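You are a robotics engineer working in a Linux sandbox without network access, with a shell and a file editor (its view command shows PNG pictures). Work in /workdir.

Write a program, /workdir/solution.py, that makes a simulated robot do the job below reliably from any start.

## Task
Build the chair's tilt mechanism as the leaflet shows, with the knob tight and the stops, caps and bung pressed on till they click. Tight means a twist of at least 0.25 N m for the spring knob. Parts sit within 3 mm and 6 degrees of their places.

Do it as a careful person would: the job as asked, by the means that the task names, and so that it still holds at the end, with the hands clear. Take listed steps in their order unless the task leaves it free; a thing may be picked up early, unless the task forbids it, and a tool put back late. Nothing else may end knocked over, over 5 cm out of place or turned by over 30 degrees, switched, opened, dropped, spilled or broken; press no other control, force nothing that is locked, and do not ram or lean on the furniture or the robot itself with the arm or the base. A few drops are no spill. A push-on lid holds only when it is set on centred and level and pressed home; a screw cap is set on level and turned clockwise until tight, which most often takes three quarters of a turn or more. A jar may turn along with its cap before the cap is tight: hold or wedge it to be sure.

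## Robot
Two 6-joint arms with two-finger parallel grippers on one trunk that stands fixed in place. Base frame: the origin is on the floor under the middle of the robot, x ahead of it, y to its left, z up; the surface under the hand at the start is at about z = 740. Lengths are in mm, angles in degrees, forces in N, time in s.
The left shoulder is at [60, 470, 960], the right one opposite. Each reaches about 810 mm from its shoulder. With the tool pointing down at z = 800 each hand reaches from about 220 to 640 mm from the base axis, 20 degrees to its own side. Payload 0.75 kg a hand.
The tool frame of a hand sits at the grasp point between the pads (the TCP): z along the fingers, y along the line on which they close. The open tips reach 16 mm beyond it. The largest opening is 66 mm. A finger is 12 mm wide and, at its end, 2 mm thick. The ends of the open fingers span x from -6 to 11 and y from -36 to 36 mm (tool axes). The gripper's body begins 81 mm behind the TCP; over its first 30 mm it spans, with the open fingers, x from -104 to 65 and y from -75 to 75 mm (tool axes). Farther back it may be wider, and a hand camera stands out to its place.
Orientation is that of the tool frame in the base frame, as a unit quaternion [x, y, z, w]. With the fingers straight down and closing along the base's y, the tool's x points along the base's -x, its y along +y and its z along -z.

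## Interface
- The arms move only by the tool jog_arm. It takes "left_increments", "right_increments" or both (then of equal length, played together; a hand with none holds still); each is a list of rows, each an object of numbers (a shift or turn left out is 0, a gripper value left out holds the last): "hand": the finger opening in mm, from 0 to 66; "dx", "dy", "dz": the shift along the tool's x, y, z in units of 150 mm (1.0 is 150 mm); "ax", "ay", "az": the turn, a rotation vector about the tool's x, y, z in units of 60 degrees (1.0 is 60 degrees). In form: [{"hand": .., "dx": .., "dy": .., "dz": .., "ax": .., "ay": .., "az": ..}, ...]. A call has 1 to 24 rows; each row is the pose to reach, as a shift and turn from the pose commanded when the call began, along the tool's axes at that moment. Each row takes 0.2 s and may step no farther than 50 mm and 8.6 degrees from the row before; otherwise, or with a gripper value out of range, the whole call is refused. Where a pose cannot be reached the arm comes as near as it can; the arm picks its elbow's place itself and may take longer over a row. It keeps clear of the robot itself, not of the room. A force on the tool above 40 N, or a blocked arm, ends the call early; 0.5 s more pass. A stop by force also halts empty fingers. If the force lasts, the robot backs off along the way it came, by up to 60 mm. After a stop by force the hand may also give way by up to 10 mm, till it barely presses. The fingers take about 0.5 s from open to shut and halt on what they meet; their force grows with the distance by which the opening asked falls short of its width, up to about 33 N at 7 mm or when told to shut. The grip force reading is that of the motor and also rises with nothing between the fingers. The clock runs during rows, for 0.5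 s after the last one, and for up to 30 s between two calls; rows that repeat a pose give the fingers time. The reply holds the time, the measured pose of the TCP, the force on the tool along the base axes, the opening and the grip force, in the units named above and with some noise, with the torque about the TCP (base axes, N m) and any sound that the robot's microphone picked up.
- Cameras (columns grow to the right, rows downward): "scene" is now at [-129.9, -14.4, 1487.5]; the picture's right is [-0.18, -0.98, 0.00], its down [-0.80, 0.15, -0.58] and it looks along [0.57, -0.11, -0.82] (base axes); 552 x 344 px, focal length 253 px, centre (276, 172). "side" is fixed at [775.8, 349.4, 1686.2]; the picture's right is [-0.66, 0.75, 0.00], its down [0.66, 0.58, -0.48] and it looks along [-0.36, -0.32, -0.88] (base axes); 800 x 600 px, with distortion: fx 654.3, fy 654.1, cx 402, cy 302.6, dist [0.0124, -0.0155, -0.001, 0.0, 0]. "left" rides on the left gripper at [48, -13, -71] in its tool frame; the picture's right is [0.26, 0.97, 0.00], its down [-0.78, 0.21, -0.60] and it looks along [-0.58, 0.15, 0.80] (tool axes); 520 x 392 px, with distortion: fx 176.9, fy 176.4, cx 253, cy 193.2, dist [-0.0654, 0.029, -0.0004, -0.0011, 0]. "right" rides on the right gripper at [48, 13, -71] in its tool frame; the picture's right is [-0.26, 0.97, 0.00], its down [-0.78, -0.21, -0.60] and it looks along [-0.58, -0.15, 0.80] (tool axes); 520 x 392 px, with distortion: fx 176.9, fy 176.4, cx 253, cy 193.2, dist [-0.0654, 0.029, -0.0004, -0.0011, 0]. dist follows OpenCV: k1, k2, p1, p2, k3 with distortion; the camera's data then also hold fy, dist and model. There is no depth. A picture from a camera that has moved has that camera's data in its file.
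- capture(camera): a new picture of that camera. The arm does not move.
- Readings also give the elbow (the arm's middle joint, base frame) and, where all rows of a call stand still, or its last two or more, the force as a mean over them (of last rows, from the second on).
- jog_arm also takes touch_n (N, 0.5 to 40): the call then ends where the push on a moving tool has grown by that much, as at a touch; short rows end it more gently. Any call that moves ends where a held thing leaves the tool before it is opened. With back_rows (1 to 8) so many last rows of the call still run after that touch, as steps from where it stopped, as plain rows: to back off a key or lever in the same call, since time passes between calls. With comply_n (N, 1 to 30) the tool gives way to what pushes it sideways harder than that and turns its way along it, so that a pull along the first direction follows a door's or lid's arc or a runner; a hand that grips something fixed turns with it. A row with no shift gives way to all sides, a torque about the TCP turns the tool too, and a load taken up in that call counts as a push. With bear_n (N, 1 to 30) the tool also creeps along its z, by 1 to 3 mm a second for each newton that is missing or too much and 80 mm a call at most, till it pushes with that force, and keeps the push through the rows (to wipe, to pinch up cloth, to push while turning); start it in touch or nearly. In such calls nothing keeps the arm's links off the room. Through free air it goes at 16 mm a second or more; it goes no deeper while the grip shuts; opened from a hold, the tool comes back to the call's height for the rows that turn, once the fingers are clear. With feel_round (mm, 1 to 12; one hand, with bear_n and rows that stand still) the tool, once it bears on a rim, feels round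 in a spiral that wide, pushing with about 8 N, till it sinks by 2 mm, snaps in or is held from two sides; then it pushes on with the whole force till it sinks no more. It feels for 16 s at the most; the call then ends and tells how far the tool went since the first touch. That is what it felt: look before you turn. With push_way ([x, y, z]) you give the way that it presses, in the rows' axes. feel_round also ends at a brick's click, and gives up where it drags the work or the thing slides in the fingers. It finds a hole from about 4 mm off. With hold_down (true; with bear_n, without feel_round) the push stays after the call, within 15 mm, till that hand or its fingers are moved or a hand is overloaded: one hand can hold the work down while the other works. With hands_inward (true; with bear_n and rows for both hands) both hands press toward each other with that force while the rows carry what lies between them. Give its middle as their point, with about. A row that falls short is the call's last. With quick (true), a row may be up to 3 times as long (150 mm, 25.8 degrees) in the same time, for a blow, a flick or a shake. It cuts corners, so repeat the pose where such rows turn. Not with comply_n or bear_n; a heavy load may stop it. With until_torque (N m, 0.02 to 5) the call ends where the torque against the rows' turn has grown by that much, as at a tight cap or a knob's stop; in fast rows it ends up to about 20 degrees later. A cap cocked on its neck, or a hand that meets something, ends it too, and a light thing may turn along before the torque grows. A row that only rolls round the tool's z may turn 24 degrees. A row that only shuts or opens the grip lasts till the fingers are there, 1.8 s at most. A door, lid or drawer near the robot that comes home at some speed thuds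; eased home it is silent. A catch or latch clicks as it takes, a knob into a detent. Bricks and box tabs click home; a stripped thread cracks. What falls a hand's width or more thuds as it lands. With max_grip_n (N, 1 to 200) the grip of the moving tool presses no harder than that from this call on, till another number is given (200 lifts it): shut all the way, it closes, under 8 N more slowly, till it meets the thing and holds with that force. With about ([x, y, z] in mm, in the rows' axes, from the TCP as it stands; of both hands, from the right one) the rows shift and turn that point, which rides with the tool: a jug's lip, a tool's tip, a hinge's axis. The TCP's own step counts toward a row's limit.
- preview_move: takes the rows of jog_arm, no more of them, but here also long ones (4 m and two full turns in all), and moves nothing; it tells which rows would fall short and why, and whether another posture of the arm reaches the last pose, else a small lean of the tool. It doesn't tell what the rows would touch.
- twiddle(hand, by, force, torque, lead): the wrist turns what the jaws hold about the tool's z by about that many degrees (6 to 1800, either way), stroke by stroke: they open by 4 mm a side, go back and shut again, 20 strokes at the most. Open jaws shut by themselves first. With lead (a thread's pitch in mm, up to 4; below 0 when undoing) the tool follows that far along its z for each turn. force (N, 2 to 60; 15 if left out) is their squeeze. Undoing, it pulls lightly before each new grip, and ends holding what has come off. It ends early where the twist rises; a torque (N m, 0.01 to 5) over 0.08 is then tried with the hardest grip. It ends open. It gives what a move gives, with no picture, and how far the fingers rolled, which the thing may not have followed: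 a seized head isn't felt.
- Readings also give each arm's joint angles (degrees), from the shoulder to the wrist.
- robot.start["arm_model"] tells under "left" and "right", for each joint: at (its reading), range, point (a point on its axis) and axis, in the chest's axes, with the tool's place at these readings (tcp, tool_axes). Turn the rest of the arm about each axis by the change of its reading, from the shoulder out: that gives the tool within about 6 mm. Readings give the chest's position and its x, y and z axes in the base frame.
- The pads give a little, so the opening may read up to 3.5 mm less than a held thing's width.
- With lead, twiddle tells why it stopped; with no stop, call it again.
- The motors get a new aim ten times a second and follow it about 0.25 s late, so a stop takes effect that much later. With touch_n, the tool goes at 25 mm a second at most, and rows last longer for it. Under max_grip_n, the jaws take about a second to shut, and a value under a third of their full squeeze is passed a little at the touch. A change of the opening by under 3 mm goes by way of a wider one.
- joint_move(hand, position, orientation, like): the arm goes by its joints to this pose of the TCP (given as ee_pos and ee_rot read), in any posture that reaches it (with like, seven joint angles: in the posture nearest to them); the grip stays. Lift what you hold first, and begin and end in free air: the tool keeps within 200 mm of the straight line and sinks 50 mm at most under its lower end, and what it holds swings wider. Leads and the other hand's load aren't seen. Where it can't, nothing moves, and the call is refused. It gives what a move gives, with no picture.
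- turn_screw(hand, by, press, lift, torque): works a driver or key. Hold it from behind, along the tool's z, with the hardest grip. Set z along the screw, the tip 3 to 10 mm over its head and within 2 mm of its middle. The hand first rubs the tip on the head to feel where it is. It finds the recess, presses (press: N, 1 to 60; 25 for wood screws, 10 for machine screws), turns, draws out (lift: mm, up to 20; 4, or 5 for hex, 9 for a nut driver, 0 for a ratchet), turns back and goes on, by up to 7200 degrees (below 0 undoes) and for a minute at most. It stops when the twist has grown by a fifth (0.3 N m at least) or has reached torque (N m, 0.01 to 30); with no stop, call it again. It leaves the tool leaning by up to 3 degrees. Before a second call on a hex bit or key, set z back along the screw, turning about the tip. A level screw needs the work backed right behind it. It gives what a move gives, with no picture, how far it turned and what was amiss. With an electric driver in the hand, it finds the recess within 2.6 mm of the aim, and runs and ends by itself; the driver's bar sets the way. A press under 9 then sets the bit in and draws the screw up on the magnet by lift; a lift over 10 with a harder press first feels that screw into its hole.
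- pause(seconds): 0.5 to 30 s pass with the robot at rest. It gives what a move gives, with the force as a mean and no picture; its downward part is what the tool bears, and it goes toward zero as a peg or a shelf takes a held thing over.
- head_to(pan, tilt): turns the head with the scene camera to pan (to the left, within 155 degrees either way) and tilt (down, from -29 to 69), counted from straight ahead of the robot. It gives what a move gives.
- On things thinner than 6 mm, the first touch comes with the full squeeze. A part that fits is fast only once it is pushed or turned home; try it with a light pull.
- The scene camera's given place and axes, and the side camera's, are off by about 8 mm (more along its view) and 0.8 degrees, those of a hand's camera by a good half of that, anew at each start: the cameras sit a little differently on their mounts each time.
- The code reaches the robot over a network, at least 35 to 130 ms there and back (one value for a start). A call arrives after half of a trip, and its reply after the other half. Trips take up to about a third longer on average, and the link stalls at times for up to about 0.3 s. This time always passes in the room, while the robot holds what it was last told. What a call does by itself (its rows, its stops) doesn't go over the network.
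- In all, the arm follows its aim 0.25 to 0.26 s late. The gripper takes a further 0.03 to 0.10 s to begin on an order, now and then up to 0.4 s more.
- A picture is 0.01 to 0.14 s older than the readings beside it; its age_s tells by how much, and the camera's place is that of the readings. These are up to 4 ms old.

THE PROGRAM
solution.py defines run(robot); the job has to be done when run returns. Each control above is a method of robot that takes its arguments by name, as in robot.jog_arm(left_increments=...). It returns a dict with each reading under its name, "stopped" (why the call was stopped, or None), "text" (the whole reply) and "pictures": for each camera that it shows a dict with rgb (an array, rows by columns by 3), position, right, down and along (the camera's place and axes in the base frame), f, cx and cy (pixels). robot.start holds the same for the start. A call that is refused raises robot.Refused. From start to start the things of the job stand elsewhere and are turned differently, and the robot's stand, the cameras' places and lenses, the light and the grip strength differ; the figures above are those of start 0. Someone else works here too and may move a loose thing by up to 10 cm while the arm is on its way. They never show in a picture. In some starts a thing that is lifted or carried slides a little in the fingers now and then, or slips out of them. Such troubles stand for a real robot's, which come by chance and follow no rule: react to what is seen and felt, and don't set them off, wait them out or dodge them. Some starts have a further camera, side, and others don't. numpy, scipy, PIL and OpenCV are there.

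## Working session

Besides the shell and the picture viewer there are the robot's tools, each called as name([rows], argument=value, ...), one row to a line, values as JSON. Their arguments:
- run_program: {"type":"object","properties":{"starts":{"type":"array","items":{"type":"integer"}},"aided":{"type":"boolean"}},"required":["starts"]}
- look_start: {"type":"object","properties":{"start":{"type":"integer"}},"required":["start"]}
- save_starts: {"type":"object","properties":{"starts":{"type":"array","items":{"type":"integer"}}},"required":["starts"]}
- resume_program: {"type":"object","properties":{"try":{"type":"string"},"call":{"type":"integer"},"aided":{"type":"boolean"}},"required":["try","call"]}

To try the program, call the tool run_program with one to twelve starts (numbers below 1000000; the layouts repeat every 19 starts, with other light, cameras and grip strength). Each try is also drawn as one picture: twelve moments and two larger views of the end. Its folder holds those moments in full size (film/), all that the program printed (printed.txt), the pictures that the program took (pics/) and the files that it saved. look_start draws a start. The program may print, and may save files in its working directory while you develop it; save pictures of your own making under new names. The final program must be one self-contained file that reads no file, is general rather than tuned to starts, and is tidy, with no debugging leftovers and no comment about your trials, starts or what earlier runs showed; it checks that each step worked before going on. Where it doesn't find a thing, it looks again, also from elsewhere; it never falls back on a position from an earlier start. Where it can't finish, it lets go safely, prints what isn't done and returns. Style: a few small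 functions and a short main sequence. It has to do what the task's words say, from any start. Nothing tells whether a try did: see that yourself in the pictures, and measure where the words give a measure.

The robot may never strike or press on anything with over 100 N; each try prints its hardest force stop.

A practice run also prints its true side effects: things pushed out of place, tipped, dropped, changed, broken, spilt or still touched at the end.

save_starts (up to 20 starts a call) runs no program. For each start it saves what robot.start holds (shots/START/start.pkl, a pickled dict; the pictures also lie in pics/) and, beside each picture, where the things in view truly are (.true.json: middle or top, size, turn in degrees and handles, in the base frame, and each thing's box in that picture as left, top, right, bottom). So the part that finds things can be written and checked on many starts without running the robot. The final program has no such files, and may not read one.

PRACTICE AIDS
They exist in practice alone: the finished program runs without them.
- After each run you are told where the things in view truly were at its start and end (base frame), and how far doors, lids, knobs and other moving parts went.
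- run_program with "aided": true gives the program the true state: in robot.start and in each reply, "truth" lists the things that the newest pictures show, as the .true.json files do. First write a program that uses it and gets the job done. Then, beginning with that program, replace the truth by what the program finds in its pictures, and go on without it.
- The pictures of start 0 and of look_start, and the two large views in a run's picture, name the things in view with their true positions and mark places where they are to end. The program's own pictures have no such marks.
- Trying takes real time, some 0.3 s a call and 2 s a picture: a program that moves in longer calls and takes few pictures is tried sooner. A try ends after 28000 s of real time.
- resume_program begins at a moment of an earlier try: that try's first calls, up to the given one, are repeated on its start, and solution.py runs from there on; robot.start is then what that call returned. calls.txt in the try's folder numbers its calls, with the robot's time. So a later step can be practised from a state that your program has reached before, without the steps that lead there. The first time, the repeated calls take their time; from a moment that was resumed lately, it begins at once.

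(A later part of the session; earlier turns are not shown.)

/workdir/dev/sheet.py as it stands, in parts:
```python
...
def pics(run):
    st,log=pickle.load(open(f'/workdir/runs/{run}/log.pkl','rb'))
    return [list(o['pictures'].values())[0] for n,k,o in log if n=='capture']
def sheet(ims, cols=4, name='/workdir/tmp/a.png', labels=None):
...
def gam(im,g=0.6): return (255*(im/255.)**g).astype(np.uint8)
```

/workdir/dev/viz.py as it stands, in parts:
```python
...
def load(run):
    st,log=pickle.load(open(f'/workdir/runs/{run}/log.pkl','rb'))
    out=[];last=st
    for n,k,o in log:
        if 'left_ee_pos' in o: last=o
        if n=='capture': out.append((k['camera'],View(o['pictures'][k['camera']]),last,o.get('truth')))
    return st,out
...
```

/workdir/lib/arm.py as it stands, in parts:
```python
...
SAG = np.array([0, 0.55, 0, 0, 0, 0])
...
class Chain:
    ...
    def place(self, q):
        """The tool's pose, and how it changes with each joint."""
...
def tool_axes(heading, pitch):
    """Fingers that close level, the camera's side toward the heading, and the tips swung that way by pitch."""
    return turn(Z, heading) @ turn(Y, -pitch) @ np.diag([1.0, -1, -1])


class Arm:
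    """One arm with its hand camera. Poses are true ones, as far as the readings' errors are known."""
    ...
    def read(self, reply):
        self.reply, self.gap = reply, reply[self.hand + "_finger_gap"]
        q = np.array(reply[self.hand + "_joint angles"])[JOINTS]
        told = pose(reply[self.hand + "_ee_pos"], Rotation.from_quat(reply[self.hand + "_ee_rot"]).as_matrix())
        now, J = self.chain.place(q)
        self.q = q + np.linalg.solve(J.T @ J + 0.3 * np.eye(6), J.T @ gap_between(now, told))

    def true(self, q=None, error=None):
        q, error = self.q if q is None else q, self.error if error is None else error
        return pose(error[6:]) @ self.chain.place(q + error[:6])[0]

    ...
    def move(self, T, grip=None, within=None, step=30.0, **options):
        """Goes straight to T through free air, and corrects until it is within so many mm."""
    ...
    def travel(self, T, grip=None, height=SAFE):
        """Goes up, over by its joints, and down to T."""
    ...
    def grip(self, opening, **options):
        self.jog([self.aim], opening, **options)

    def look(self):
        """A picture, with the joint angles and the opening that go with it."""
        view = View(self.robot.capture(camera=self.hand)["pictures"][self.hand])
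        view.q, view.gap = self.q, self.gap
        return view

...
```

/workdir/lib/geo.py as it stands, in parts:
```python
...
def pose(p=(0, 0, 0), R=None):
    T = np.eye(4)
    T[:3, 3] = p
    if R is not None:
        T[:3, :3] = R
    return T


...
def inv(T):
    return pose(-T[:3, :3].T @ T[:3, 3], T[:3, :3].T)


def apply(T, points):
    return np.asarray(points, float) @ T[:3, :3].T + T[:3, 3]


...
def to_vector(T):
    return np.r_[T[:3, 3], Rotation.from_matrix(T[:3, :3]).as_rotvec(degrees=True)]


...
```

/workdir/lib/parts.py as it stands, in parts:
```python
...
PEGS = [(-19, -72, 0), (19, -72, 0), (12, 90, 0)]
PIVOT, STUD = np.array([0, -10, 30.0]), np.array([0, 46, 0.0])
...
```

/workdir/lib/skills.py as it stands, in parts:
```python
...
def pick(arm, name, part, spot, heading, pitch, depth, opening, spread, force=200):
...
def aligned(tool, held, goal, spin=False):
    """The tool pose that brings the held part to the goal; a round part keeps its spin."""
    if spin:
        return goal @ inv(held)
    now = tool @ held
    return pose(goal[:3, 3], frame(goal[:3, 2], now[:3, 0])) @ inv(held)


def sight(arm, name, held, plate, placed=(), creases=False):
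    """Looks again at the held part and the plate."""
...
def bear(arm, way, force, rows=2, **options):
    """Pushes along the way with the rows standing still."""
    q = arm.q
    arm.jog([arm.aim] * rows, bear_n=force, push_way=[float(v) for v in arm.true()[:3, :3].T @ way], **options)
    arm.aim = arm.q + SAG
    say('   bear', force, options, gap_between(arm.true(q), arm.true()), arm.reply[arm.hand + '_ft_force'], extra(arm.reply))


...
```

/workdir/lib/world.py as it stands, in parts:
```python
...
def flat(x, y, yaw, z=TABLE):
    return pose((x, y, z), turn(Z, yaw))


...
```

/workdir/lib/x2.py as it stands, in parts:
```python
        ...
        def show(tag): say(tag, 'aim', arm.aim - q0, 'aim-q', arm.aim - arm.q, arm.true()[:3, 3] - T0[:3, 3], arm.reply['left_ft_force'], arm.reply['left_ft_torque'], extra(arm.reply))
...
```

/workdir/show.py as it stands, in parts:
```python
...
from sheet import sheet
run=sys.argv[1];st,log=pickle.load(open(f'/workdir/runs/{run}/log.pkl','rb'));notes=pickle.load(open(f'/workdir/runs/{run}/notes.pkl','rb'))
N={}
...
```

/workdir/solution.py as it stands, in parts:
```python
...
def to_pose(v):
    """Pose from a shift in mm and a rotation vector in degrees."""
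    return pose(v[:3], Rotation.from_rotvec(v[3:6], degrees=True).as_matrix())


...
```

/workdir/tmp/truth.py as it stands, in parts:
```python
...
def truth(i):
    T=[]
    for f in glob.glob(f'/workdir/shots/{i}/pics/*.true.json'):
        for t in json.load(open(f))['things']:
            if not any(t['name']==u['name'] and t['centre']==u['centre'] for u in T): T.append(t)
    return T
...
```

View /workdir/tmp/a.png

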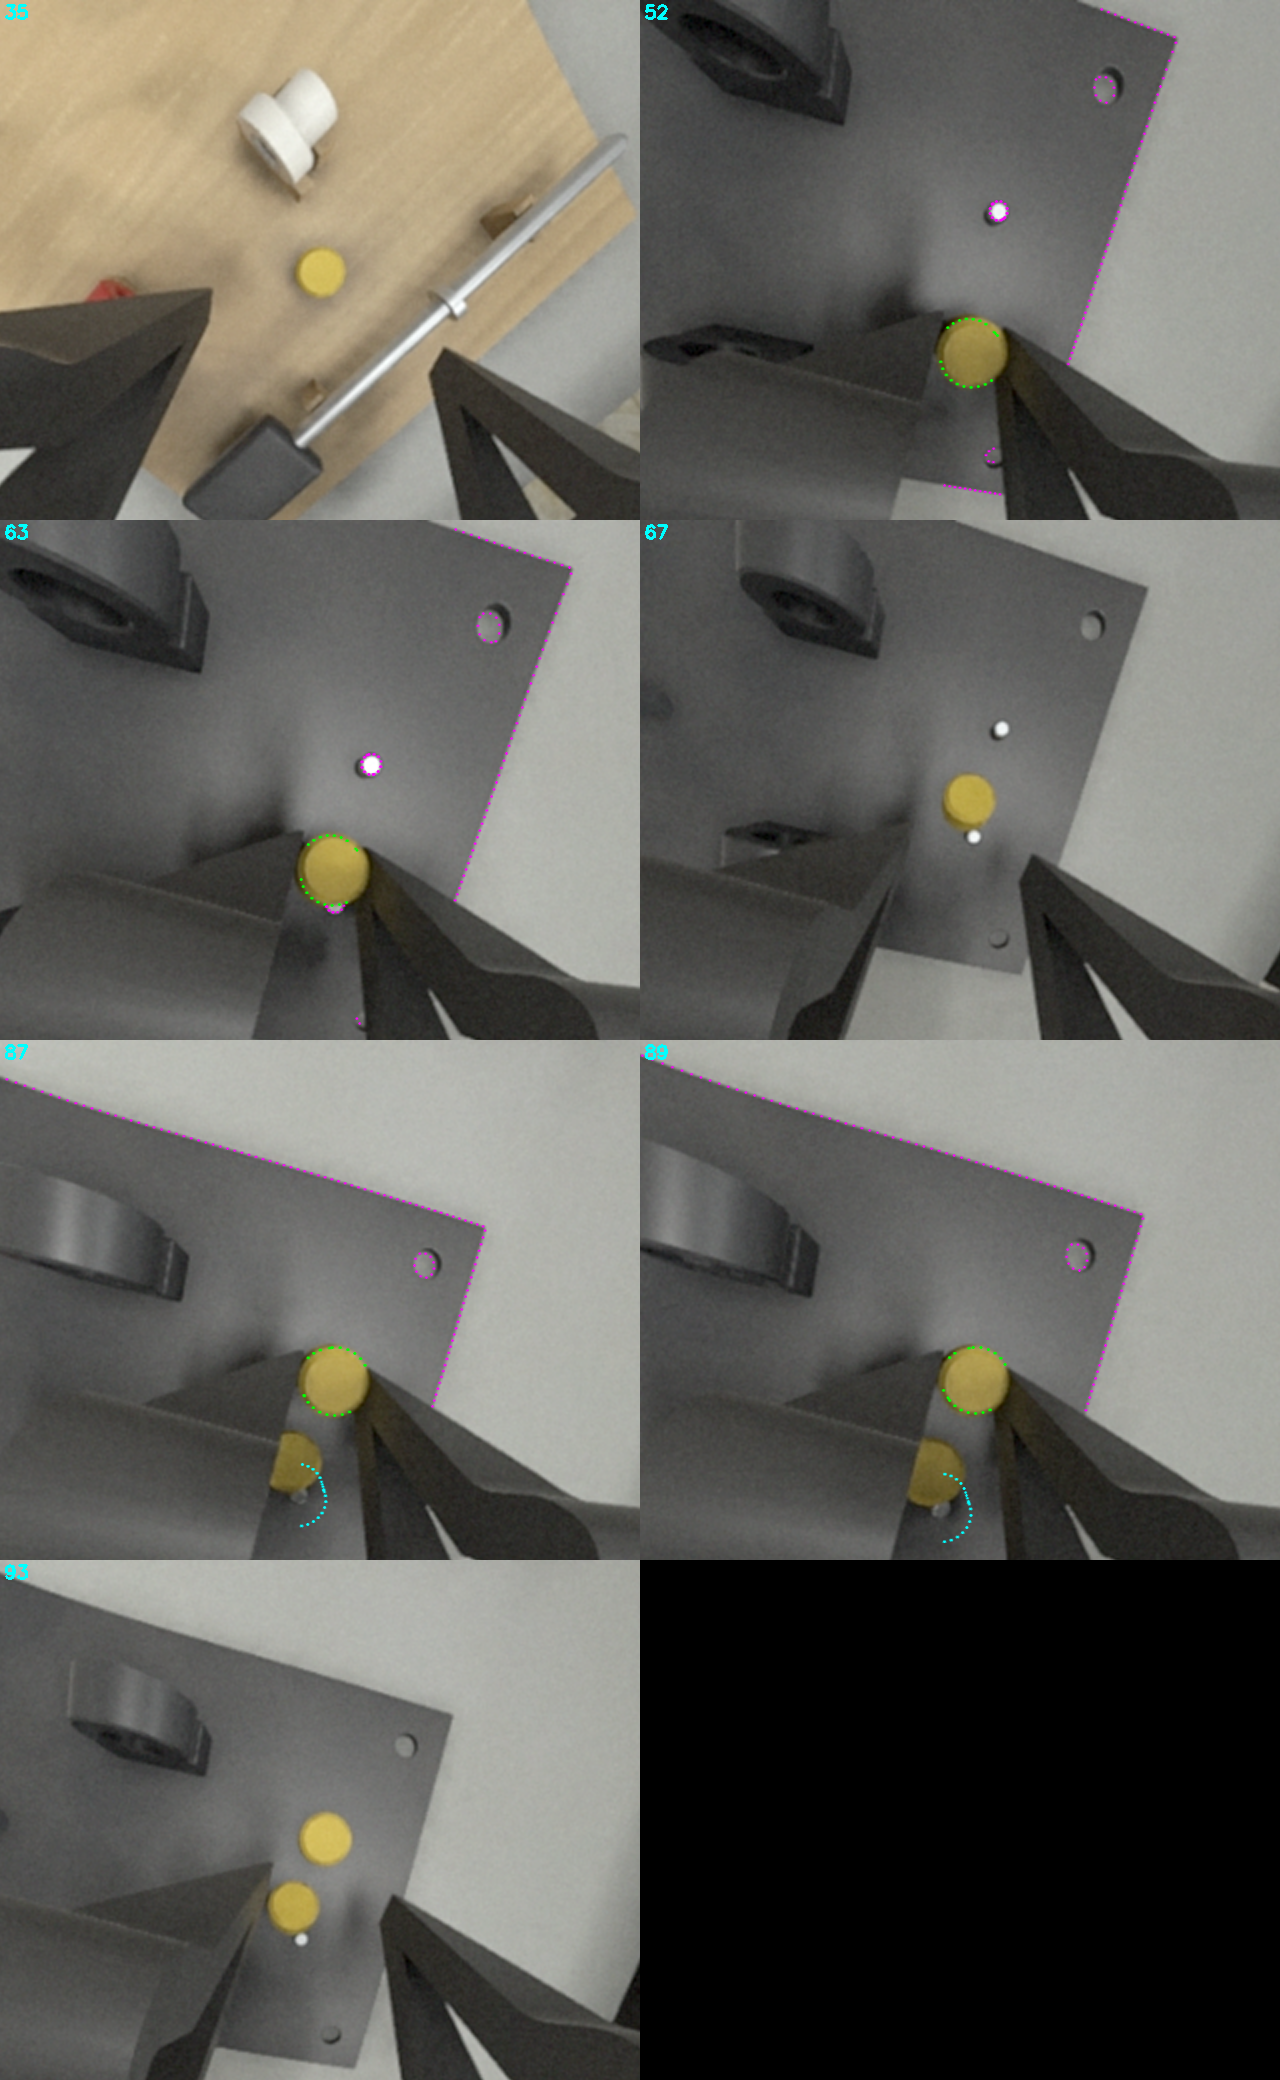

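```bash
cd /workdir; cat tmp/truth.py; python - <<'E'
import sys; sys.path.insert(0,'tmp')
from truth import truth
import numpy as np
for i in (15,0):
    T=truth(i)
    for t in (T.values() if isinstance(T,dict) else T): print(t)
E
```

```text
import json,glob
def truth(i):
    T=[]
    for f in glob.glob(f'/workdir/shots/{i}/pics/*.true.json'):
        for t in json.load(open(f))['things']:
            if not any(t['name']==u['name'] and t['centre']==u['centre'] for u in T): T.append(t)
    return T
if __name__=='__main__':
    A={i:truth(i) for i in range(19)}
    names=sorted({t['name'] for T in A.values() for t in T})
    for n in names:
        print(n)
        for i in range(19):
            print('  ',i,' | '.join(f"{[int(c) for c in t['centre']]} y{int(t['yaw'])} t{t['tilt']} z{[int(c) for c in t['foot_top_z']]}" for t in A[i] if t['name']==n))
{'name': 'cheek plate', 'centre': [410.0, -15.0, 786.0], 'size': [150.0, 220.0, 92.0], 'yaw': -90.0, 'tilt': 0, 'foot_top_z': [740.0, 832.0], 'box': [233, 281, 414, 395]}
{'name': 'socket rocker', 'centre': [549.0, 329.0, 785.0], 'size': [60.0, 186.0, 50.0], 'yaw': -1.0, 'tilt': 0, 'foot_top_z': [760.0, 810.0], 'box': [340, 444, 501, 606]}
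{'name': 'pivot bush', 'centre': [379.0, 311.0, 776.0], 'size': [23.0, 23.0, 22.0], 'yaw': 89.0, 'tilt': 91, 'foot_top_z': [764.0, 788.0], 'box': [500, 415, 525, 440]}
{'name': 'pivot bush', 'centre': [345.0, -263.0, 776.0], 'size': [23.0, 23.0, 22.0], 'yaw': 90.0, 'tilt': 91, 'foot_top_z': [764.0, 788.0], 'box': [256, 224, 272, 240]}
{'name': 'pivot pin', 'centre': [270.0, -333.0, 776.0], 'size': [19.0, 19.0, 137.0], 'yaw': -25.0, 'tilt': 90, 'foot_top_z': [766.0, 786.0], 'box': [254, 187, 302, 220]}
{'name': 'paddle lever', 'centre': [304.0, 334.0, 776.0], 'size': [14.0, 32.0, 198.0], 'yaw': -53.0, 'tilt': 90, 'foot_top_z': [769.0, 783.0], 'box': [503, 364, 642, 461]}
{'name': 'spring seat', 'centre': [420.0, -260.0, 766.0], 'size': [37.0, 37.0, 12.0], 'yaw': -90.0, 'tilt': 0, 'foot_top_z': [760.0, 772.0], 'box': [217, 248, 241, 264]}
{'name': 'tension spring', 'centre': [585.0, -368.0, 762.0], 'size': [31.0, 31.0, 44.0], 'yaw': 125.0, 'tilt': 0, 'foot_top_z': [740.0, 784.0], 'box': [91, 253, 118, 283]}
{'name': 'thrust washer', 'centre': [420.0, -402.0, 764.0], 'size': [36.0, 36.0, 5.0], 'yaw': -90.0, 'tilt': 0, 'foot_top_z': [762.0, 767.0], 'box': [176, 217, 198, 230]}
{'name': 'tilt stop', 'centre': [341.0, 334.0, 758.0], 'size': [17.0, 17.0, 12.0], 'yaw': -4.0, 'tilt': 0, 'foot_top_z': [752.0, 764.0], 'box': [536, 423, 553, 439]}
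{'name': 'tilt stop', 'centre': [429.0, 98.0, 746.0], 'size': [17.0, 17.0, 12.0], 'yaw': 40.0, 'tilt': 0, 'foot_top_z': [740.0, 752.0], 'box': [357, 367, 370, 382]}
{'name': 'tilt stop', 'centre': [361.0, 174.0, 746.0], 'size': [17.0, 17.0, 12.0], 'yaw': -120.0, 'tilt': 0, 'foot_top_z': [740.0, 752.0], 'box': [433, 373, 446, 387]}
{'name': 'pin cap', 'centre': [381.0, 394.0, 776.0], 'size': [20.0, 20.0, 18.0], 'yaw': 7.0, 'tilt': 90, 'foot_top_z': [766.0, 786.0], 'box': [556, 456, 579, 480]}
{'name': 'lever cap', 'centre': [345.0, -349.0, 776.0], 'size': [16.0, 16.0, 18.0], 'yaw': 63.0, 'tilt': 90, 'foot_top_z': [768.0, 784.0], 'box': [232, 209, 245, 221]}
{'name': 'spring knob', 'centre': [312.0, -188.0, 756.0], 'size': [47.0, 47.0, 33.0], 'yaw': -89.0, 'tilt': 0, 'foot_top_z': [740.0, 773.0], 'box': [294, 239, 323, 269]}
{'name': 'socket bung', 'centre': [497.0, -452.0, 752.0], 'size': [36.0, 36.0, 25.0], 'yaw': 45.0, 'tilt': 0, 'foot_top_z': [740.0, 765.0], 'box': [122, 223, 146, 242]}
{'name': 'cheek plate', 'centre': [520.0, -39.0, 786.0], 'size': [150.0, 220.0, 92.0], 'yaw': 151.0, 'tilt': 0, 'foot_top_z': [740.0, 832.0], 'box': [267, 272, 396, 419]}
{'name': 'socket rocker', 'centre': [615.0, 270.0, 785.0], 'size': [60.0, 186.0, 50.0], 'yaw': 0.0, 'tilt': 0, 'foot_top_z': [760.0, 810.0], 'box': [374, 452, 506, 582]}
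{'name': 'pivot bush', 'centre': [445.0, 248.0, 776.0], 'size': [23.0, 23.0, 22.0], 'yaw': 90.0, 'tilt': 91, 'foot_top_z': [764.0, 788.0], 'box': [494, 406, 515, 426]}
{'name': 'pivot bush', 'centre': [414.0, -308.0, 776.0], 'size': [23.0, 23.0, 22.0], 'yaw': 88.0, 'tilt': 91, 'foot_top_z': [764.0, 788.0], 'box': [250, 189, 268, 205]}
{'name': 'pivot pin', 'centre': [337.0, -375.0, 776.0], 'size': [19.0, 19.0, 137.0], 'yaw': -25.0, 'tilt': 90, 'foot_top_z': [766.0, 786.0], 'box': [238, 129, 293, 175]}
{'name': 'paddle lever', 'centre': [370.0, 270.0, 776.0], 'size': [14.0, 32.0, 198.0], 'yaw': -52.0, 'tilt': 90, 'foot_top_z': [769.0, 783.0], 'box': [493, 346, 609, 439]}
{'name': 'spring seat', 'centre': [489.0, -307.0, 766.0], 'size': [37.0, 37.0, 12.0], 'yaw': -92.0, 'tilt': 0, 'foot_top_z': [760.0, 772.0], 'box': [218, 219, 241, 239]}
{'name': 'tension spring', 'centre': [324.0, -524.0, 755.0], 'size': [31.0, 31.0, 44.0], 'yaw': -177.0, 'tilt': 90, 'foot_top_z': [740.0, 771.0], 'box': [207, 105, 234, 129]}
{'name': 'thrust washer', 'centre': [485.0, -449.0, 764.0], 'size': [36.0, 36.0, 5.0], 'yaw': -92.0, 'tilt': 0, 'foot_top_z': [762.0, 767.0], 'box': [168, 174, 189, 192]}
{'name': 'tilt stop', 'centre': [496.0, 266.0, 758.0], 'size': [17.0, 17.0, 12.0], 'yaw': 14.0, 'tilt': 0, 'foot_top_z': [752.0, 764.0], 'box': [484, 446, 497, 460]}
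{'name': 'tilt stop', 'centre': [424.0, 177.0, 758.0], 'size': [17.0, 17.0, 12.0], 'yaw': -50.0, 'tilt': 0, 'foot_top_z': [752.0, 764.0], 'box': [467, 373, 480, 386]}
{'name': 'tilt stop', 'centre': [530.0, 132.0, 746.0], 'size': [17.0, 17.0, 12.0], 'yaw': -143.0, 'tilt': 0, 'foot_top_z': [740.0, 752.0], 'box': [399, 406, 411, 420]}
{'name': 'pin cap', 'centre': [445.0, 331.0, 776.0], 'size': [20.0, 20.0, 18.0], 'yaw': 8.0, 'tilt': 90, 'foot_top_z': [766.0, 786.0], 'box': [541, 443, 560, 462]}
{'name': 'lever cap', 'centre': [411.0, -394.0, 776.0], 'size': [16.0, 16.0, 18.0], 'yaw': 61.0, 'tilt': 90, 'foot_top_z': [768.0, 784.0], 'box': [222, 166, 236, 179]}
{'name': 'spring knob', 'centre': [570.0, -261.0, 764.0], 'size': [47.0, 47.0, 33.0], 'yaw': 2.0, 'tilt': 23, 'foot_top_z': [739.0, 789.0], 'box': [195, 258, 226, 291]}
{'name': 'socket bung', 'centre': [435.0, -251.0, 752.0], 'size': [36.0, 36.0, 25.0], 'yaw': -88.0, 'tilt': 0, 'foot_top_z': [740.0, 765.0], 'box': [264, 219, 287, 241]}
```

```bash
cd /workdir; python - <<'E'
import sys; sys.path.insert(0,'tmp')
from truth import truth
import numpy as np
np.set_printoptions(precision=0,suppress=True,linewidth=220)
def R(a): a=np.radians(a); return np.array([[np.cos(a),np.sin(a)],[-np.sin(a),np.cos(a)]])
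for i in range(19):
    T=truth(i); g=lambda n,s=0:[t for t in T if t['name']==n and t['centre'][1]*s>=0]
    out=[]
    r=g('socket rocker')[0]; 
    for n in ('pivot bush','pin cap','paddle lever'):
        t=g(n,1); out.append(R(r['yaw'])@(np.array(t[0]['centre'][:2])-r['centre'][:2]) if t else None)
    s=g('spring seat')[0]
    for n in ('pivot bush','lever cap','pivot pin','thrust washer'):
        t=g(n,-1); out.append(R(s['yaw']+90)@(np.array(t[0]['centre'][:2])-s['centre'][:2]) if t else None)
    p=g('cheek plate')[0]
    print(i,'rocker',np.array(r['centre'][:2]),r['yaw'],'seat',np.array(s['centre'][:2]),s['yaw']+90,*out,'plate',np.array(p['centre'][:2]),p['yaw'])
E
```

```text
0 rocker [615. 270.] 0.0 seat [ 489. -307.] -2.0 [-170.  -22.] [-170.   61.] [-245.    0.] [-75.  -4.] [-75. -90.] [-150.  -73.] [   1. -142.] plate [520. -39.] 151.0
1 rocker [617. 344.] -4.0 seat [ 505. -192.] -5.0 [-170.  -23.] [-170.   60.] [-245.   -1.] [-75.  -3.] [-75. -89.] [-149.  -72.] [   0. -142.] plate [461.  63.] -142.0
2 rocker [565. 220.] 0.0 seat [ 470. -360.] 0.0 [-170.  -22.] [-170.   61.] [-245.    0.] [-75.  -3.] [-75. -89.] [-150.  -73.] [   0. -142.] plate [ 433. -100.] -81.0
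3 rocker [547. 388.] 3.0 seat [ 473. -207.] 1.0 [-170.  -21.] [-170.   62.] [-245.    1.] [-75.  -3.] [-76. -89.] [-150.  -71.] [  -1. -142.] plate [442.  25.] -61.0
4 rocker [517. 269.] -3.0 seat [ 420. -310.] 0.0 [-170.  -20.] [-170.   63.] [-245.    2.] [-75.  -3.] [-75. -89.] [-150.  -73.] [   0. -142.] plate [ 362. -168.] 84.0
5 rocker [536. 319.] 3.0 seat [ 470. -260.] 0.0 [-170.  -23.] [-170.   60.] [-245.   -1.] [-75.  -3.] [-75. -89.] [-150.  -73.] [   0. -142.] plate [ 415. -112.] -86.0
6 rocker [565. 383.] 11.0 seat [ 470. -260.] 0.0 [-169.  -22.] [-170.   60.] [-245.   -0.] [-75.  -3.] [-75. -89.] [-150.  -73.] [   0. -142.] plate [389. -43.] -179.0
7 rocker [595. 330.] -14.0 seat [ 470. -260.] 0.0 [-170.  -22.] [-170.   62.] [-245.    1.] [-75.  -3.] [-75. -89.] [-150.  -73.] [   0. -142.] plate [ 420. -124.] -97.0
8 rocker [589. 337.] -1.0 seat [ 516. -258.] -3.0 [-170.  -23.] [-170.   60.] [-245.   -1.] [-75.  -3.] [-74. -89.] [-149.  -73.] [   0. -142.] plate [425.  63.] -178.0
9 rocker [607. 258.] -5.0 seat [ 520. -310.] 0.0 [-171.  -22.] [-170.   61.] [-245.    1.] [-75.  -3.] [-75. -89.] [-150.  -73.] [   0. -142.] plate [532.  -7.] 67.0
10 rocker [534. 342.] 0.0 seat [ 470. -260.] 0.0 [-170.  -21.] [-170.   62.] [-245.    1.] [-75.  -3.] [-75. -89.] [-150.  -72.] [   0. -142.] plate [416. -83.] 106.0
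11 rocker [603. 284.] 1.0 seat [ 520. -310.] 0.0 [-169.  -23.] [-170.   60.] [-245.   -1.] [-75.  -3.] [-75. -89.] [-150.  -73.] [   0. -142.] plate [508. -51.] -105.0
12 rocker [519. 291.] -1.0 seat [ 420. -310.] 0.0 [-171.  -24.] [-171.   59.] [-245.   -2.] [-75.  -3.] [-75. -89.] [-150.  -73.] [   0. -142.] plate [379. -93.] -86.0
13 rocker [559. 299.] -3.0 seat [ 470. -260.] 0.0 [-170.  -22.] [-169.   61.] [-244.    0.] [-75.  -3.] [-75. -89.] [-150.  -72.] [   0. -142.] plate [516.  -8.] 1.0
14 rocker [565. 220.] 0.0 seat [ 470. -360.] 0.0 [-170.  -22.] [-170.   61.] [-245.    1.] [-75.  -3.] [-75. -89.] [-150.  -73.] [   0. -142.] plate [ 413. -197.] 0.0
15 rocker [549. 329.] -1.0 seat [ 420. -260.] 0.0 [-170.  -21.] [-169.   62.] [-245.    1.] [-75.  -3.] [-75. -89.] [-150.  -73.] [   0. -142.] plate [410. -15.] -90.0
16 rocker [558. 242.] -9.0 seat [ 456. -303.] -1.0 [-171.  -23.] [-170.   60.] [-245.   -1.] [-75.  -2.] [-75. -88.] [-150.  -72.] [  -1. -142.] plate [426. -62.] 178.0
17 rocker [565. 320.] 0.0 seat [ 470. -260.] 0.0 [-170.  -22.] [-170.   61.] [-245.    0.] [-75.  -3.] [-75. -89.] [-150.  -73.] [   0. -142.] plate [476. -82.] 90.0
18 rocker [565. 220.] 0.0 seat [ 450. -333.] 8.0 [-170.  -22.] [-170.   61.] [-245.    0.] [-75.  -3.] [-76. -89.] [-150.  -72.] [  -1. -142.] plate [514. -40.] 171.0
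```

```bash
cd /workdir; ls runs/003_start15 runs/003_start15/pics | head -70; cat dev/sheet.py; ls dev
```

```text
runs/003_start15:
calls.txt
film
film.png
log.pkl
pics
printed.txt
solution.py

runs/003_start15/pics:
000_left.json
000_left.png
000_right.json
000_right.png
000_scene.json
000_scene.png
000_side.json
000_side.png
005_right.json
005_right.png
007_right.json
007_right.png
009_right.json
009_right.png
011_right.json
011_right.png
014_right.json
014_right.png
018_right.json
018_right.png
023_right.json
023_right.png
028_right.json
028_right.png
030_right.json
030_right.png
033_right.json
033_right.png
035_right.json
035_right.png
038_right.json
038_right.png
040_right.json
040_right.png
044_left.json
044_left.png
046_left.json
046_left.png
049_left.json
049_left.png
051_left.json
051_left.png
053_left.json
053_left.png
058_left.json
058_left.png
062_left.json
062_left.png
067_left.json
067_left.png
069_left.json
069_left.png
072_left.json
072_left.png
074_left.json
074_left.png
077_left.json
077_left.png
079_left.json
079_left.png
import sys, pickle, numpy as np, cv2
def pics(run):
    st,log=pickle.load(open(f'/workdir/runs/{run}/log.pkl','rb'))
    return [list(o['pictures'].values())[0] for n,k,o in log if n=='capture']
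def sheet(ims, cols=4, name='/workdir/tmp/a.png', labels=None):
    H=max(i.shape[0] for i in ims);W=max(i.shape[1] for i in ims)
    rows=(len(ims)+cols-1)//cols
    S=np.zeros((rows*H,cols*W,3),np.uint8)
    for j,i in enumerate(ims):
        i=np.ascontiguousarray(i).copy()
        if labels is not None: cv2.putText(i,str(labels[j]),(4,18),0,0.6,(0,255,255),2)
        S[j//cols*H:j//cols*H+i.shape[0],j%cols*W:j%cols*W+i.shape[1]]=i
    cv2.imwrite(name,S[...,::-1])
def gam(im,g=0.6): return (255*(im/255.)**g).astype(np.uint8)
base0.py
bundle.py
cam15.pkl
edge.py
fing.pkl
fing.py
geo.py
kin.py
mounts.pkl
obs.pkl
obs2.pkl
obs3.pkl
sheet.py
t1.py
t10.py
t11.py
t12.py
t13.py
t14.py
t15.py
t16.py
t17.py
t2.py
t3.py
t4.py
t5.py
t6.py
t7.py
t8.py
t9.py
viz.py
```

```bash
cd /workdir; python - <<'E'
import sys; sys.path.append('dev')
from sheet import *
P=pics('003_start15')
sheet([gam(p['rgb'],0.75) for p in P[4:13]],3,labels=range(4,13))
E
```

```text
(no output)
```

View /workdir/tmp/a.png

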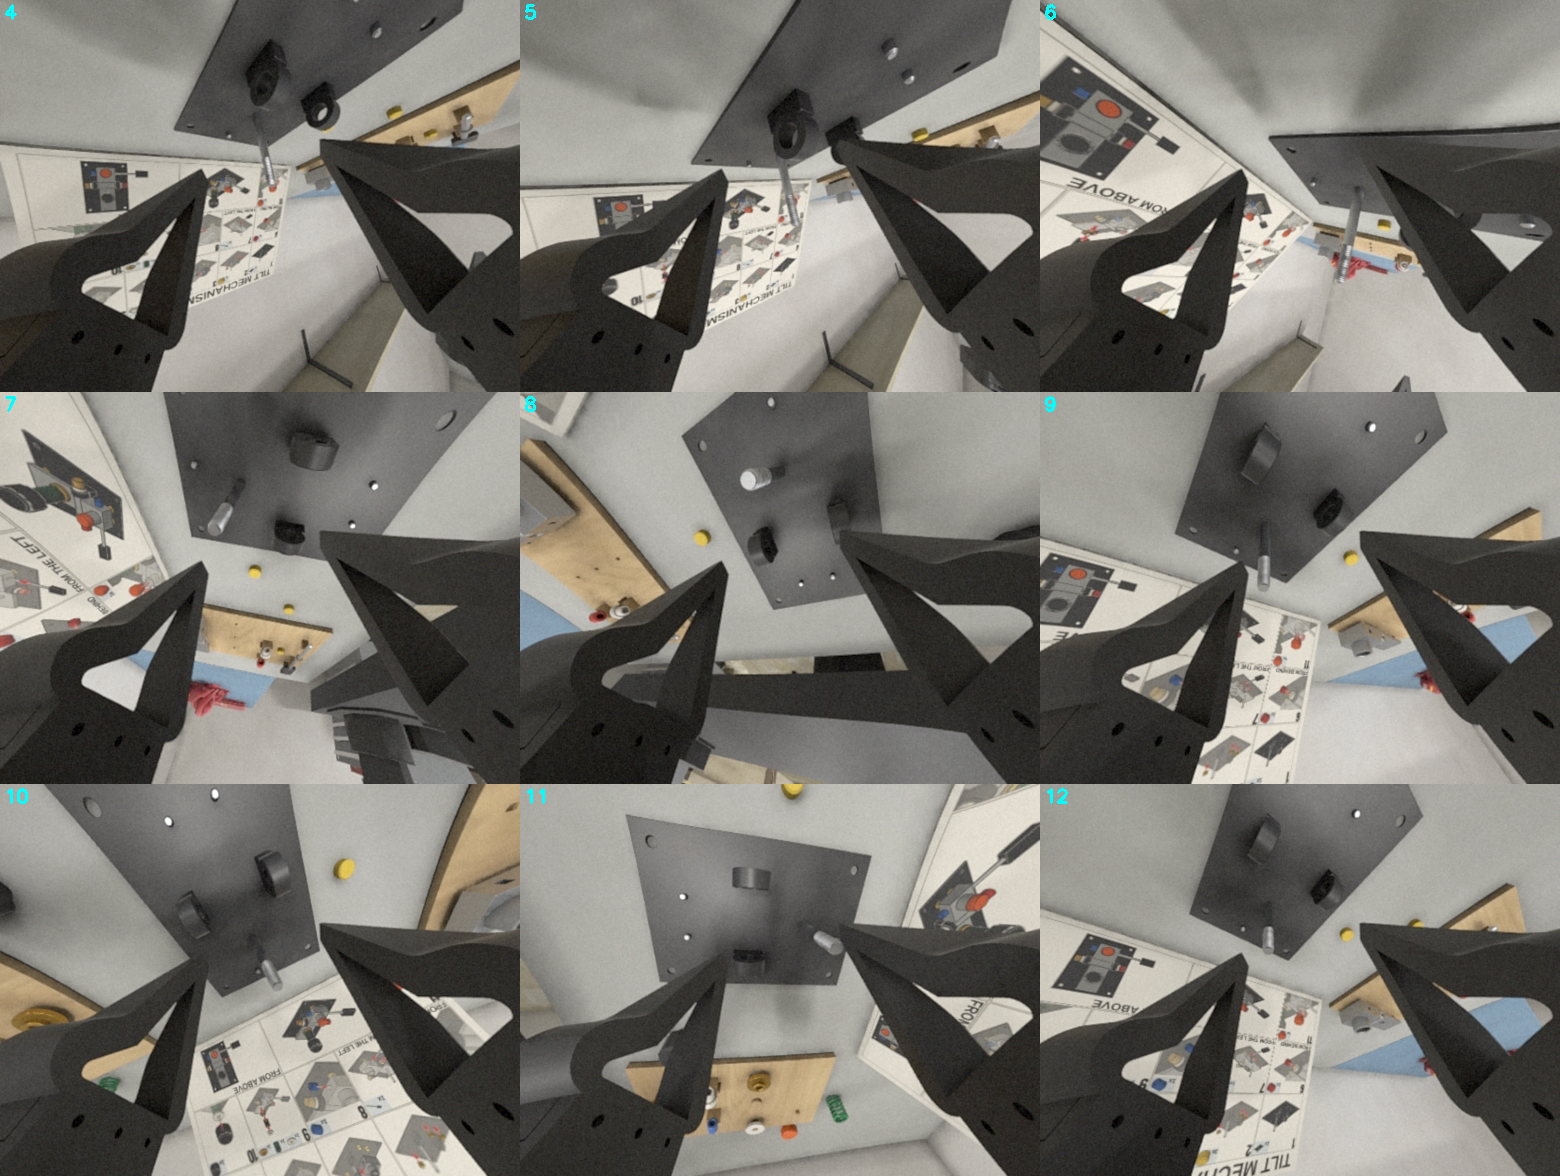

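```bash
cd /workdir; python - <<'E'
import sys; sys.path.append('dev')
from sheet import *
import glob
F=sorted(glob.glob('runs/009_start15/film/*.png'))
ims=[cv2.imread(F[k])[...,::-1] for k in (2,5,7,10)]
print(ims[0].shape)
sheet([gam(i,0.6) for i in ims],2)
E
```

```text
(400, 640, 3)
```

View /workdir/tmp/a.png

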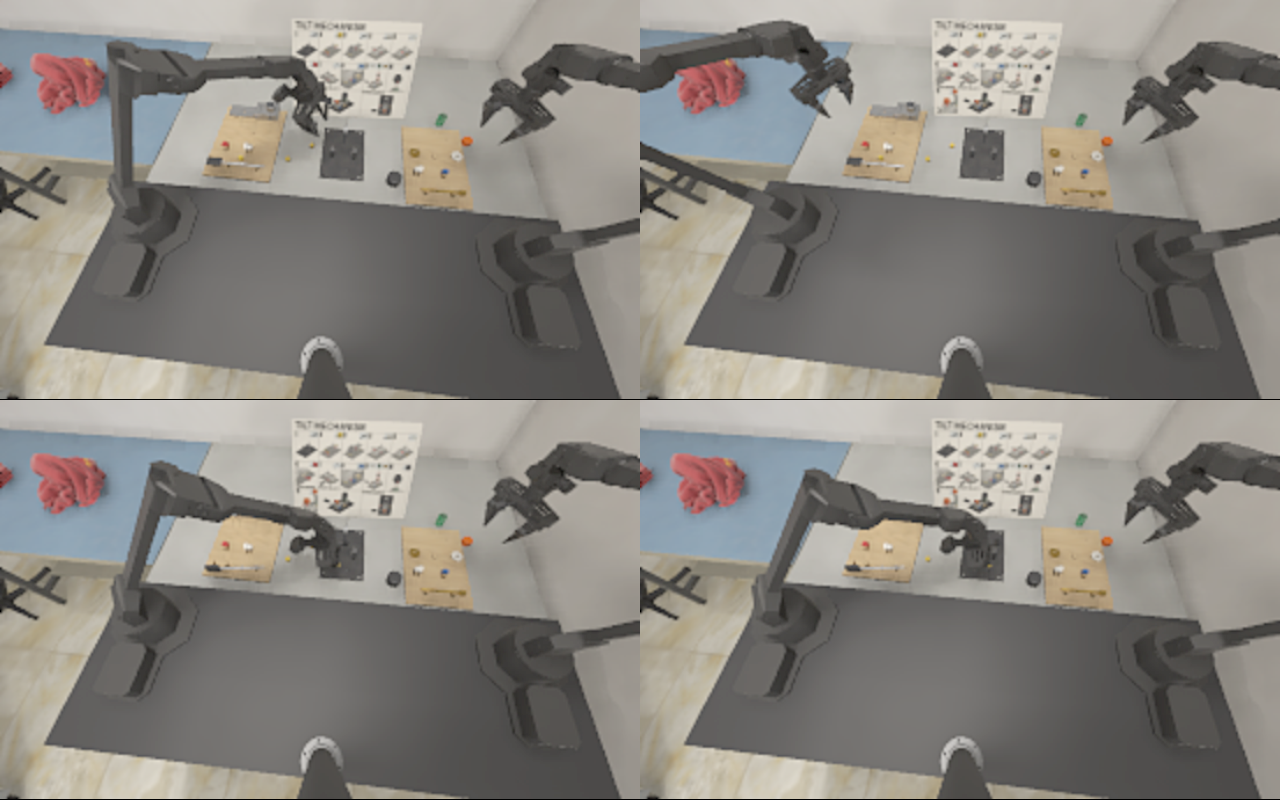

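```bash
cd /workdir; cat > lib/dbg.py <<'E'
from arm import *
import pickle, io, base64, zlib, time
np.set_printoptions(precision=2, suppress=True, linewidth=200)
RESUME = None


class Tap:
    """Logs every call."""
    def __init__(s, robot):
        s.r, s.start, s.Refused, s.log, s.n = robot, robot.start, robot.Refused, [], 0
        s.notes, s.seen, s.base = [], [], 0
        s.note(robot.start)
    def note(s, out):
        if out.get('truth'): s.seen = out['truth']
    def __getattr__(s, name):
        def call(**k):
            out = getattr(s.r, name)(**k)
            s.n += 1
            s.log.append((name, k, out)); s.note(out)
            return out
        return call
    def save(s):
        pickle.dump((s.start, s.log, s.base), open('log.pkl', 'wb'))
        pickle.dump(s.notes, open('notes.pkl', 'wb'))


def thing(truth, name, near=None):
    L = [t for t in truth if t['name'] == name]
    if near is not None: L.sort(key=lambda t: np.linalg.norm(np.array(t['centre'][:2]) - near[:2]))
    return L[0] if L else None


def say(*a):
    with open('out.txt', 'a') as f: print(*a, file=f)


def extra(reply):
    return [l for l in reply['text'].split('\n') if l and not l.startswith(('left_', 'right_', 'chest', 'head pan', 'time_s', 'left joints', 'right joints'))]


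def checkpoint(tap, state, label=''):
    names = {id(v): k for k, v in globals().items() if isinstance(v, type)}
    class P(pickle.Pickler):
        def persistent_id(s, o):
            if o is tap: return 'robot'
            if isinstance(o, type) and id(o) in names: return names[id(o)]
            if isinstance(o, dict) and 'pictures' in o: return 'reply'
    b = io.BytesIO(); P(b).dump((tap.n, state))
    open('state_%d.pkl' % tap.n, 'wb').write(b.getvalue())
    say('CHECKPOINT', tap.n, label)


def restore(tap):
    class U(pickle.Unpickler):
        def persistent_load(s, k):
            return tap if k == 'robot' else tap.start if k == 'reply' else globals()[k]
    tap.n, state = U(io.BytesIO(zlib.decompress(base64.b64decode(RESUME)))).load()
    tap.base = tap.n
    return state
E
cat > build.py <<'E'
import sys, re, base64, zlib
mods = [a for a in sys.argv[1:] if ':' not in a]
res = [a for a in sys.argv[1:] if ':' in a]
imports, body = [], []
for m in mods:
    lines = open(f'/workdir/lib/{m}.py').read().split('\n')
    keep = []
    for l in lines:
        if re.match(r'from \w+ import \*', l): continue
        if re.match(r'(import |from \S+ import )', l):
            if l not in imports: imports.append(l)
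        elif l == 'RESUME = None' and res:
            run, call = res[0].split(':')
            keep.append('RESUME = %r' % base64.b64encode(zlib.compress(open(f'/workdir/runs/{run}/state_{call}.pkl', 'rb').read())).decode())
        else: keep.append(l)
    body.append('\n'.join(keep).strip('\n'))
open('/workdir/solution.py', 'w').write('\n'.join(sorted(imports, key=lambda l: (l.startswith('from'), l))) + '\n\n' + '\n\n\n'.join(body) + '\n')
E
python - <<'E'
import re
s=open('/workdir/show.py').read()
s=s.replace("st,log=pickle.load(open(f'/workdir/runs/{run}/log.pkl','rb'));","st,log,*base=pickle.load(open(f'/workdir/runs/{run}/log.pkl','rb'));log=[('',)]*(base[0] if base else 0)+log;")
open('/workdir/show.py','w').write(s)
E
python - <<'E'
import sys,os; sys.path.insert(0,'/workdir/lib')
from dbg import *
import dbg
st,log=pickle.load(open('/workdir/runs/009_start15/log.pkl','rb'))
class R: start=st; Refused=None
tap=Tap(R)
S=eval([l for l in open('/workdir/runs/009_start15/out.txt') if l.startswith('STATE')][0].split(' ',2)[2])
arms=[Arm(tap,h) for h in('left','right')]
for a,m,e in zip(arms,S['mounts'],S['errors']):
    a.mount=to_pose(np.array(m));a.error=np.array(e)
    # replay the commanded pose
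    T=a.chain.place(a.aim)[0]
    a.read(log[32][2] if 'left_ee_pos' in log[32][2] else log[31][2]); a.read(log[33][2]); a.aim=a.q+SAG
tap.n=34
os.chdir('/workdir/runs/009_start15')
checkpoint(tap,dict(arms=arms,plate=to_pose(np.array(S['plate'])),truth=st['truth'],placed=[],stage=0))
print(log[88][2]['text'][-900:])
E
```

```text
7]
left_ft_torque: [-0.05, 0.02, 0.04]
left_finger_gap: 16.8
left_grasp_force: 32.8
left_joint angles: [54.1, 46.2, 0.0, 80.6, 25.8, 36.4, 127.2]
left_elbow: [211.1, 261.0, 1124.1]
right_ee_pos: [355.4, -403.1, 963.9]
right_ee_rot: [0.5, 0.866, 0.008, -0.002]
right_ft_force: [0.9, 0.0, 0.0]
right_mean force: [0.75, 0.24, -0.25]
right_ft_torque: [0.01, -0.01, -0.04]
right_finger_gap: 65.8
right_grasp_force: 0.1
right_joint angles: [12.2, -7.7, 0.0, 117.5, 0.9, 69.8, 71.8]
right_elbow: [79.1, -466.0, 1265.0]
left joints allow a turn about the tool's z of: [300.0, -40.0]
the left tool went since the first touch: [0.1, -0.2, -0.2]
chest position: [-0.2, 0.1, 959.9]
chest axes: [[1.0, 0.0, 0.0001], [0.0, 1.0, -0.0001], [-0.0001, 0.0001, 1.0]]
head pan, tilt: [5.6, 63.3]
stopped in row 2 (left hand): it sank and bears again, or is held from two sides; the commanded pose is now the measured one
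```

```bash
cd /workdir; cat > lib/x5.py <<'E'
from skills import *


def note(arm, name, held, plate, seat, label):
    say('  ', label, to_vector(inv(plate @ seat) @ arm.true() @ held), 'call', arm.robot.n)


def release(arm, opening, back=45):
    arm.move(arm.true(), trust=0)
    arm.grip(opening)
    arm.move(arm.true() @ pose(-back * Z), step=10)


def stops(S):
    left, right = S['arms']
    T = [t for t in S['truth'] if t['name'] == 'tilt stop']
    for k, (t, peg) in enumerate(zip(T[::-1], PEGS)):
        pitch = (15, 15, 25)[k]
        held = pick(left, 'stop', pose((*t['centre'][:2], t['foot_top_z'][0])), (0, 0, 8), (-100, -100, -120)[k], pitch, 11.5, (34, 34, 27)[k], (8, 8, .5, .3, .3, .01))
        seat = pose(np.add(peg, (0, 0, 4)))
        plate = S['plate']
        left.travel(aligned(pose(R=tool_axes(-90, pitch)), held, plate @ seat @ pose(25 * Z)))
        held, plate = sight(left, 'stop', held, plate, S['placed'])
        left.move(aligned(left.true(), held, plate @ seat @ pose(12 * Z)), within=1.0, step=8)
        note(left, 'stop', held, plate, seat, 'before')
        bear(left, -Z, (20, 12, 30)[k], feel_round=4)
        note(left, 'stop', held, plate, seat, 'felt')
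        for f in ((10, 20, 30), (15, 25), (30,))[k]:
            bear(left, -Z, f, 8)
        held, plate = sight(left, 'stop', held, plate, S['placed'])
        note(left, 'stop', held, plate, seat, 'seen')
        if k == 1:
            bear(left, Z, 3, 4)
        release(left, 30)
        S['placed'].append(('stop', seat))
        left.look()
        say(thing(left.robot.seen, 'tilt stop', apply(plate, peg)), apply(plate, peg))


def rocker(S):
    left, right = S['arms']
    plate, placed = S['plate'], S['placed']
    t = thing(S['truth'], 'socket rocker')
    held = pick(left, 'rocker', flat(*t['centre'][:2], t['yaw'], 774) @ pose(-17 * Y), (0, -51, 26), t['yaw'], 15, 8, 56, (8, 8, 1.5, .5, .5, 5))
    seat = pose(PIVOT)
    left.travel(aligned(None, held, plate @ seat @ pose(95 * Z), True))
    held, plate = sight(left, 'rocker', held, plate, placed, True)
    left.move(aligned(None, held, plate @ seat @ pose(82 * Z), True), within=1.0)
    held, plate = sight(left, 'rocker', held, plate, placed, True)
    for z in (80, 77, 74, 71, 66, 55, 45, 35, 30, 25, 15, 5, 0, -3):
        left.move(aligned(None, held, plate @ seat @ pose(z * Z), True), trust=0.3 if z > 0 else 0)
        at = to_vector(inv(plate @ seat) @ left.true() @ held)
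        say(z, at, left.reply['left_ft_force'], extra(left.reply))
        if at[2] > z + 5: break
    held, plate = sight(left, 'rocker', held, plate, placed, True)
    note(left, 'rocker', held, plate, seat, 'seen')
    release(left, 56, 60)
    left.look()
    say(thing(left.robot.seen, 'socket rocker'), thing(left.robot.seen, 'cheek plate'))
    placed.append(('rocker', seat))


def run(robot):
    robot = Tap(robot)
    try:
        S = restore(robot)
        steps = [stops, rocker]
        while S['stage'] < len(steps):
            steps[S['stage']](S)
            S['stage'] += 1
            checkpoint(robot, S, S['stage'])
    finally:
        robot.save()
E
python build.py geo edge parts arm world dbg skills x5 009_start15:34
```

```text
(no output)
```

resume_program(try="009_start15", call=34, aided=true)

```text
start 15: the program crashed; ended at 145 s after 59 calls; force stops 2, the hardest at 40 N; side effects: tilt stop0 is still touched; picture: runs/010_start15/film.png
truly, at the start (base frame, mm): cheek plate middle [410.0, -15.0, 786.0], turned -90.0 degrees; socket rocker middle [549.0, 329.0, 785.0], turned -1.0 degrees; pivot bush middle [379.0, 311.0, 776.0], turned 89.0 degrees; pivot bush middle [345.0, -263.0, 776.0], turned 90.0 degrees; pivot pin middle [270.0, -333.0, 776.0], turned -25.0 degrees; paddle lever middle [304.0, 334.0, 776.0], turned -53.0 degrees; spring seat middle [420.0, -260.0, 766.0], turned -90.0 degrees; tension spring middle [585.0, -368.0, 762.0], turned 125.0 degrees; thrust washer middle [420.0, -402.0, 764.0], turned -90.0 degrees; tilt stop middle [341.0, 334.0, 758.0], turned -4.0 degrees; tilt stop middle [429.0, 98.0, 746.0], turned 40.0 degrees; tilt stop middle [361.0, 174.0, 746.0], turned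 -120.0 degrees; pin cap middle [381.0, 394.0, 776.0], turned 7.0 degrees; lever cap middle [345.0, -349.0, 776.0], turned 63.0 degrees; spring knob middle [312.0, -188.0, 756.0], turned -89.0 degrees; socket bung middle [497.0, -452.0, 752.0], turned 45.0 degrees
truly, at the end (base frame, mm): cheek plate middle [414.0, -21.0, 786.0], turned -88.0 degrees; socket rocker middle [549.0, 329.0, 785.0], turned -1.0 degrees; pivot bush middle [379.0, 311.0, 776.0], turned 89.0 degrees; pivot bush middle [345.0, -263.0, 776.0], turned 90.0 degrees; pivot pin middle [270.0, -333.0, 776.0], turned -25.0 degrees; paddle lever middle [304.0, 334.0, 776.0], turned -52.0 degrees; spring seat middle [420.0, -260.0, 766.0], turned -90.0 degrees; tension spring middle [585.0, -368.0, 762.0], turned 125.0 degrees; thrust washer middle [420.0, -402.0, 764.0], turned -90.0 degrees; tilt stop middle [340.0, 333.0, 794.0], turned -4.0 degrees; tilt stop middle [343.0, -43.0, 751.0], turned 58.0 degrees; tilt stop middle [341.0, -4.0, 750.0], turned -113.0 degrees; pin cap middle [381.0, 394.0, 776.0], turned 7.0 degrees; lever cap middle [345.0, -349.0, 776.0], turned 63.0 degrees; spring knob middle [312.0, -188.0, 756.0], turned -89.0 degrees; socket bung middle [497.0, -452.0, 752.0], turned 45.0 degrees
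Traceback (most recent call last):
  File "solution.py", line 861, in run
    steps[S['stage']](S)
    ~~~~~~~~~~~~~~~~~^^^
  File "solution.py", line 814, in stops
    left.travel(aligned(pose(R=tool_axes(-90, pitch)), held, plate @ seat @ pose(25 * Z)))
    ~~~~~~~~~~~^^^^^^^^^^^^^^^^^^^^^^^^^^^^^^^^^^^^^^^^^^^^^^^^^^^^^^^^^^^^^^^^^^^^^^^^^^^
  File "solution.py", line 534, in travel
    raise Trouble("a pose is out of reach")
<run_path>.Trouble: a pose is out of reach
```

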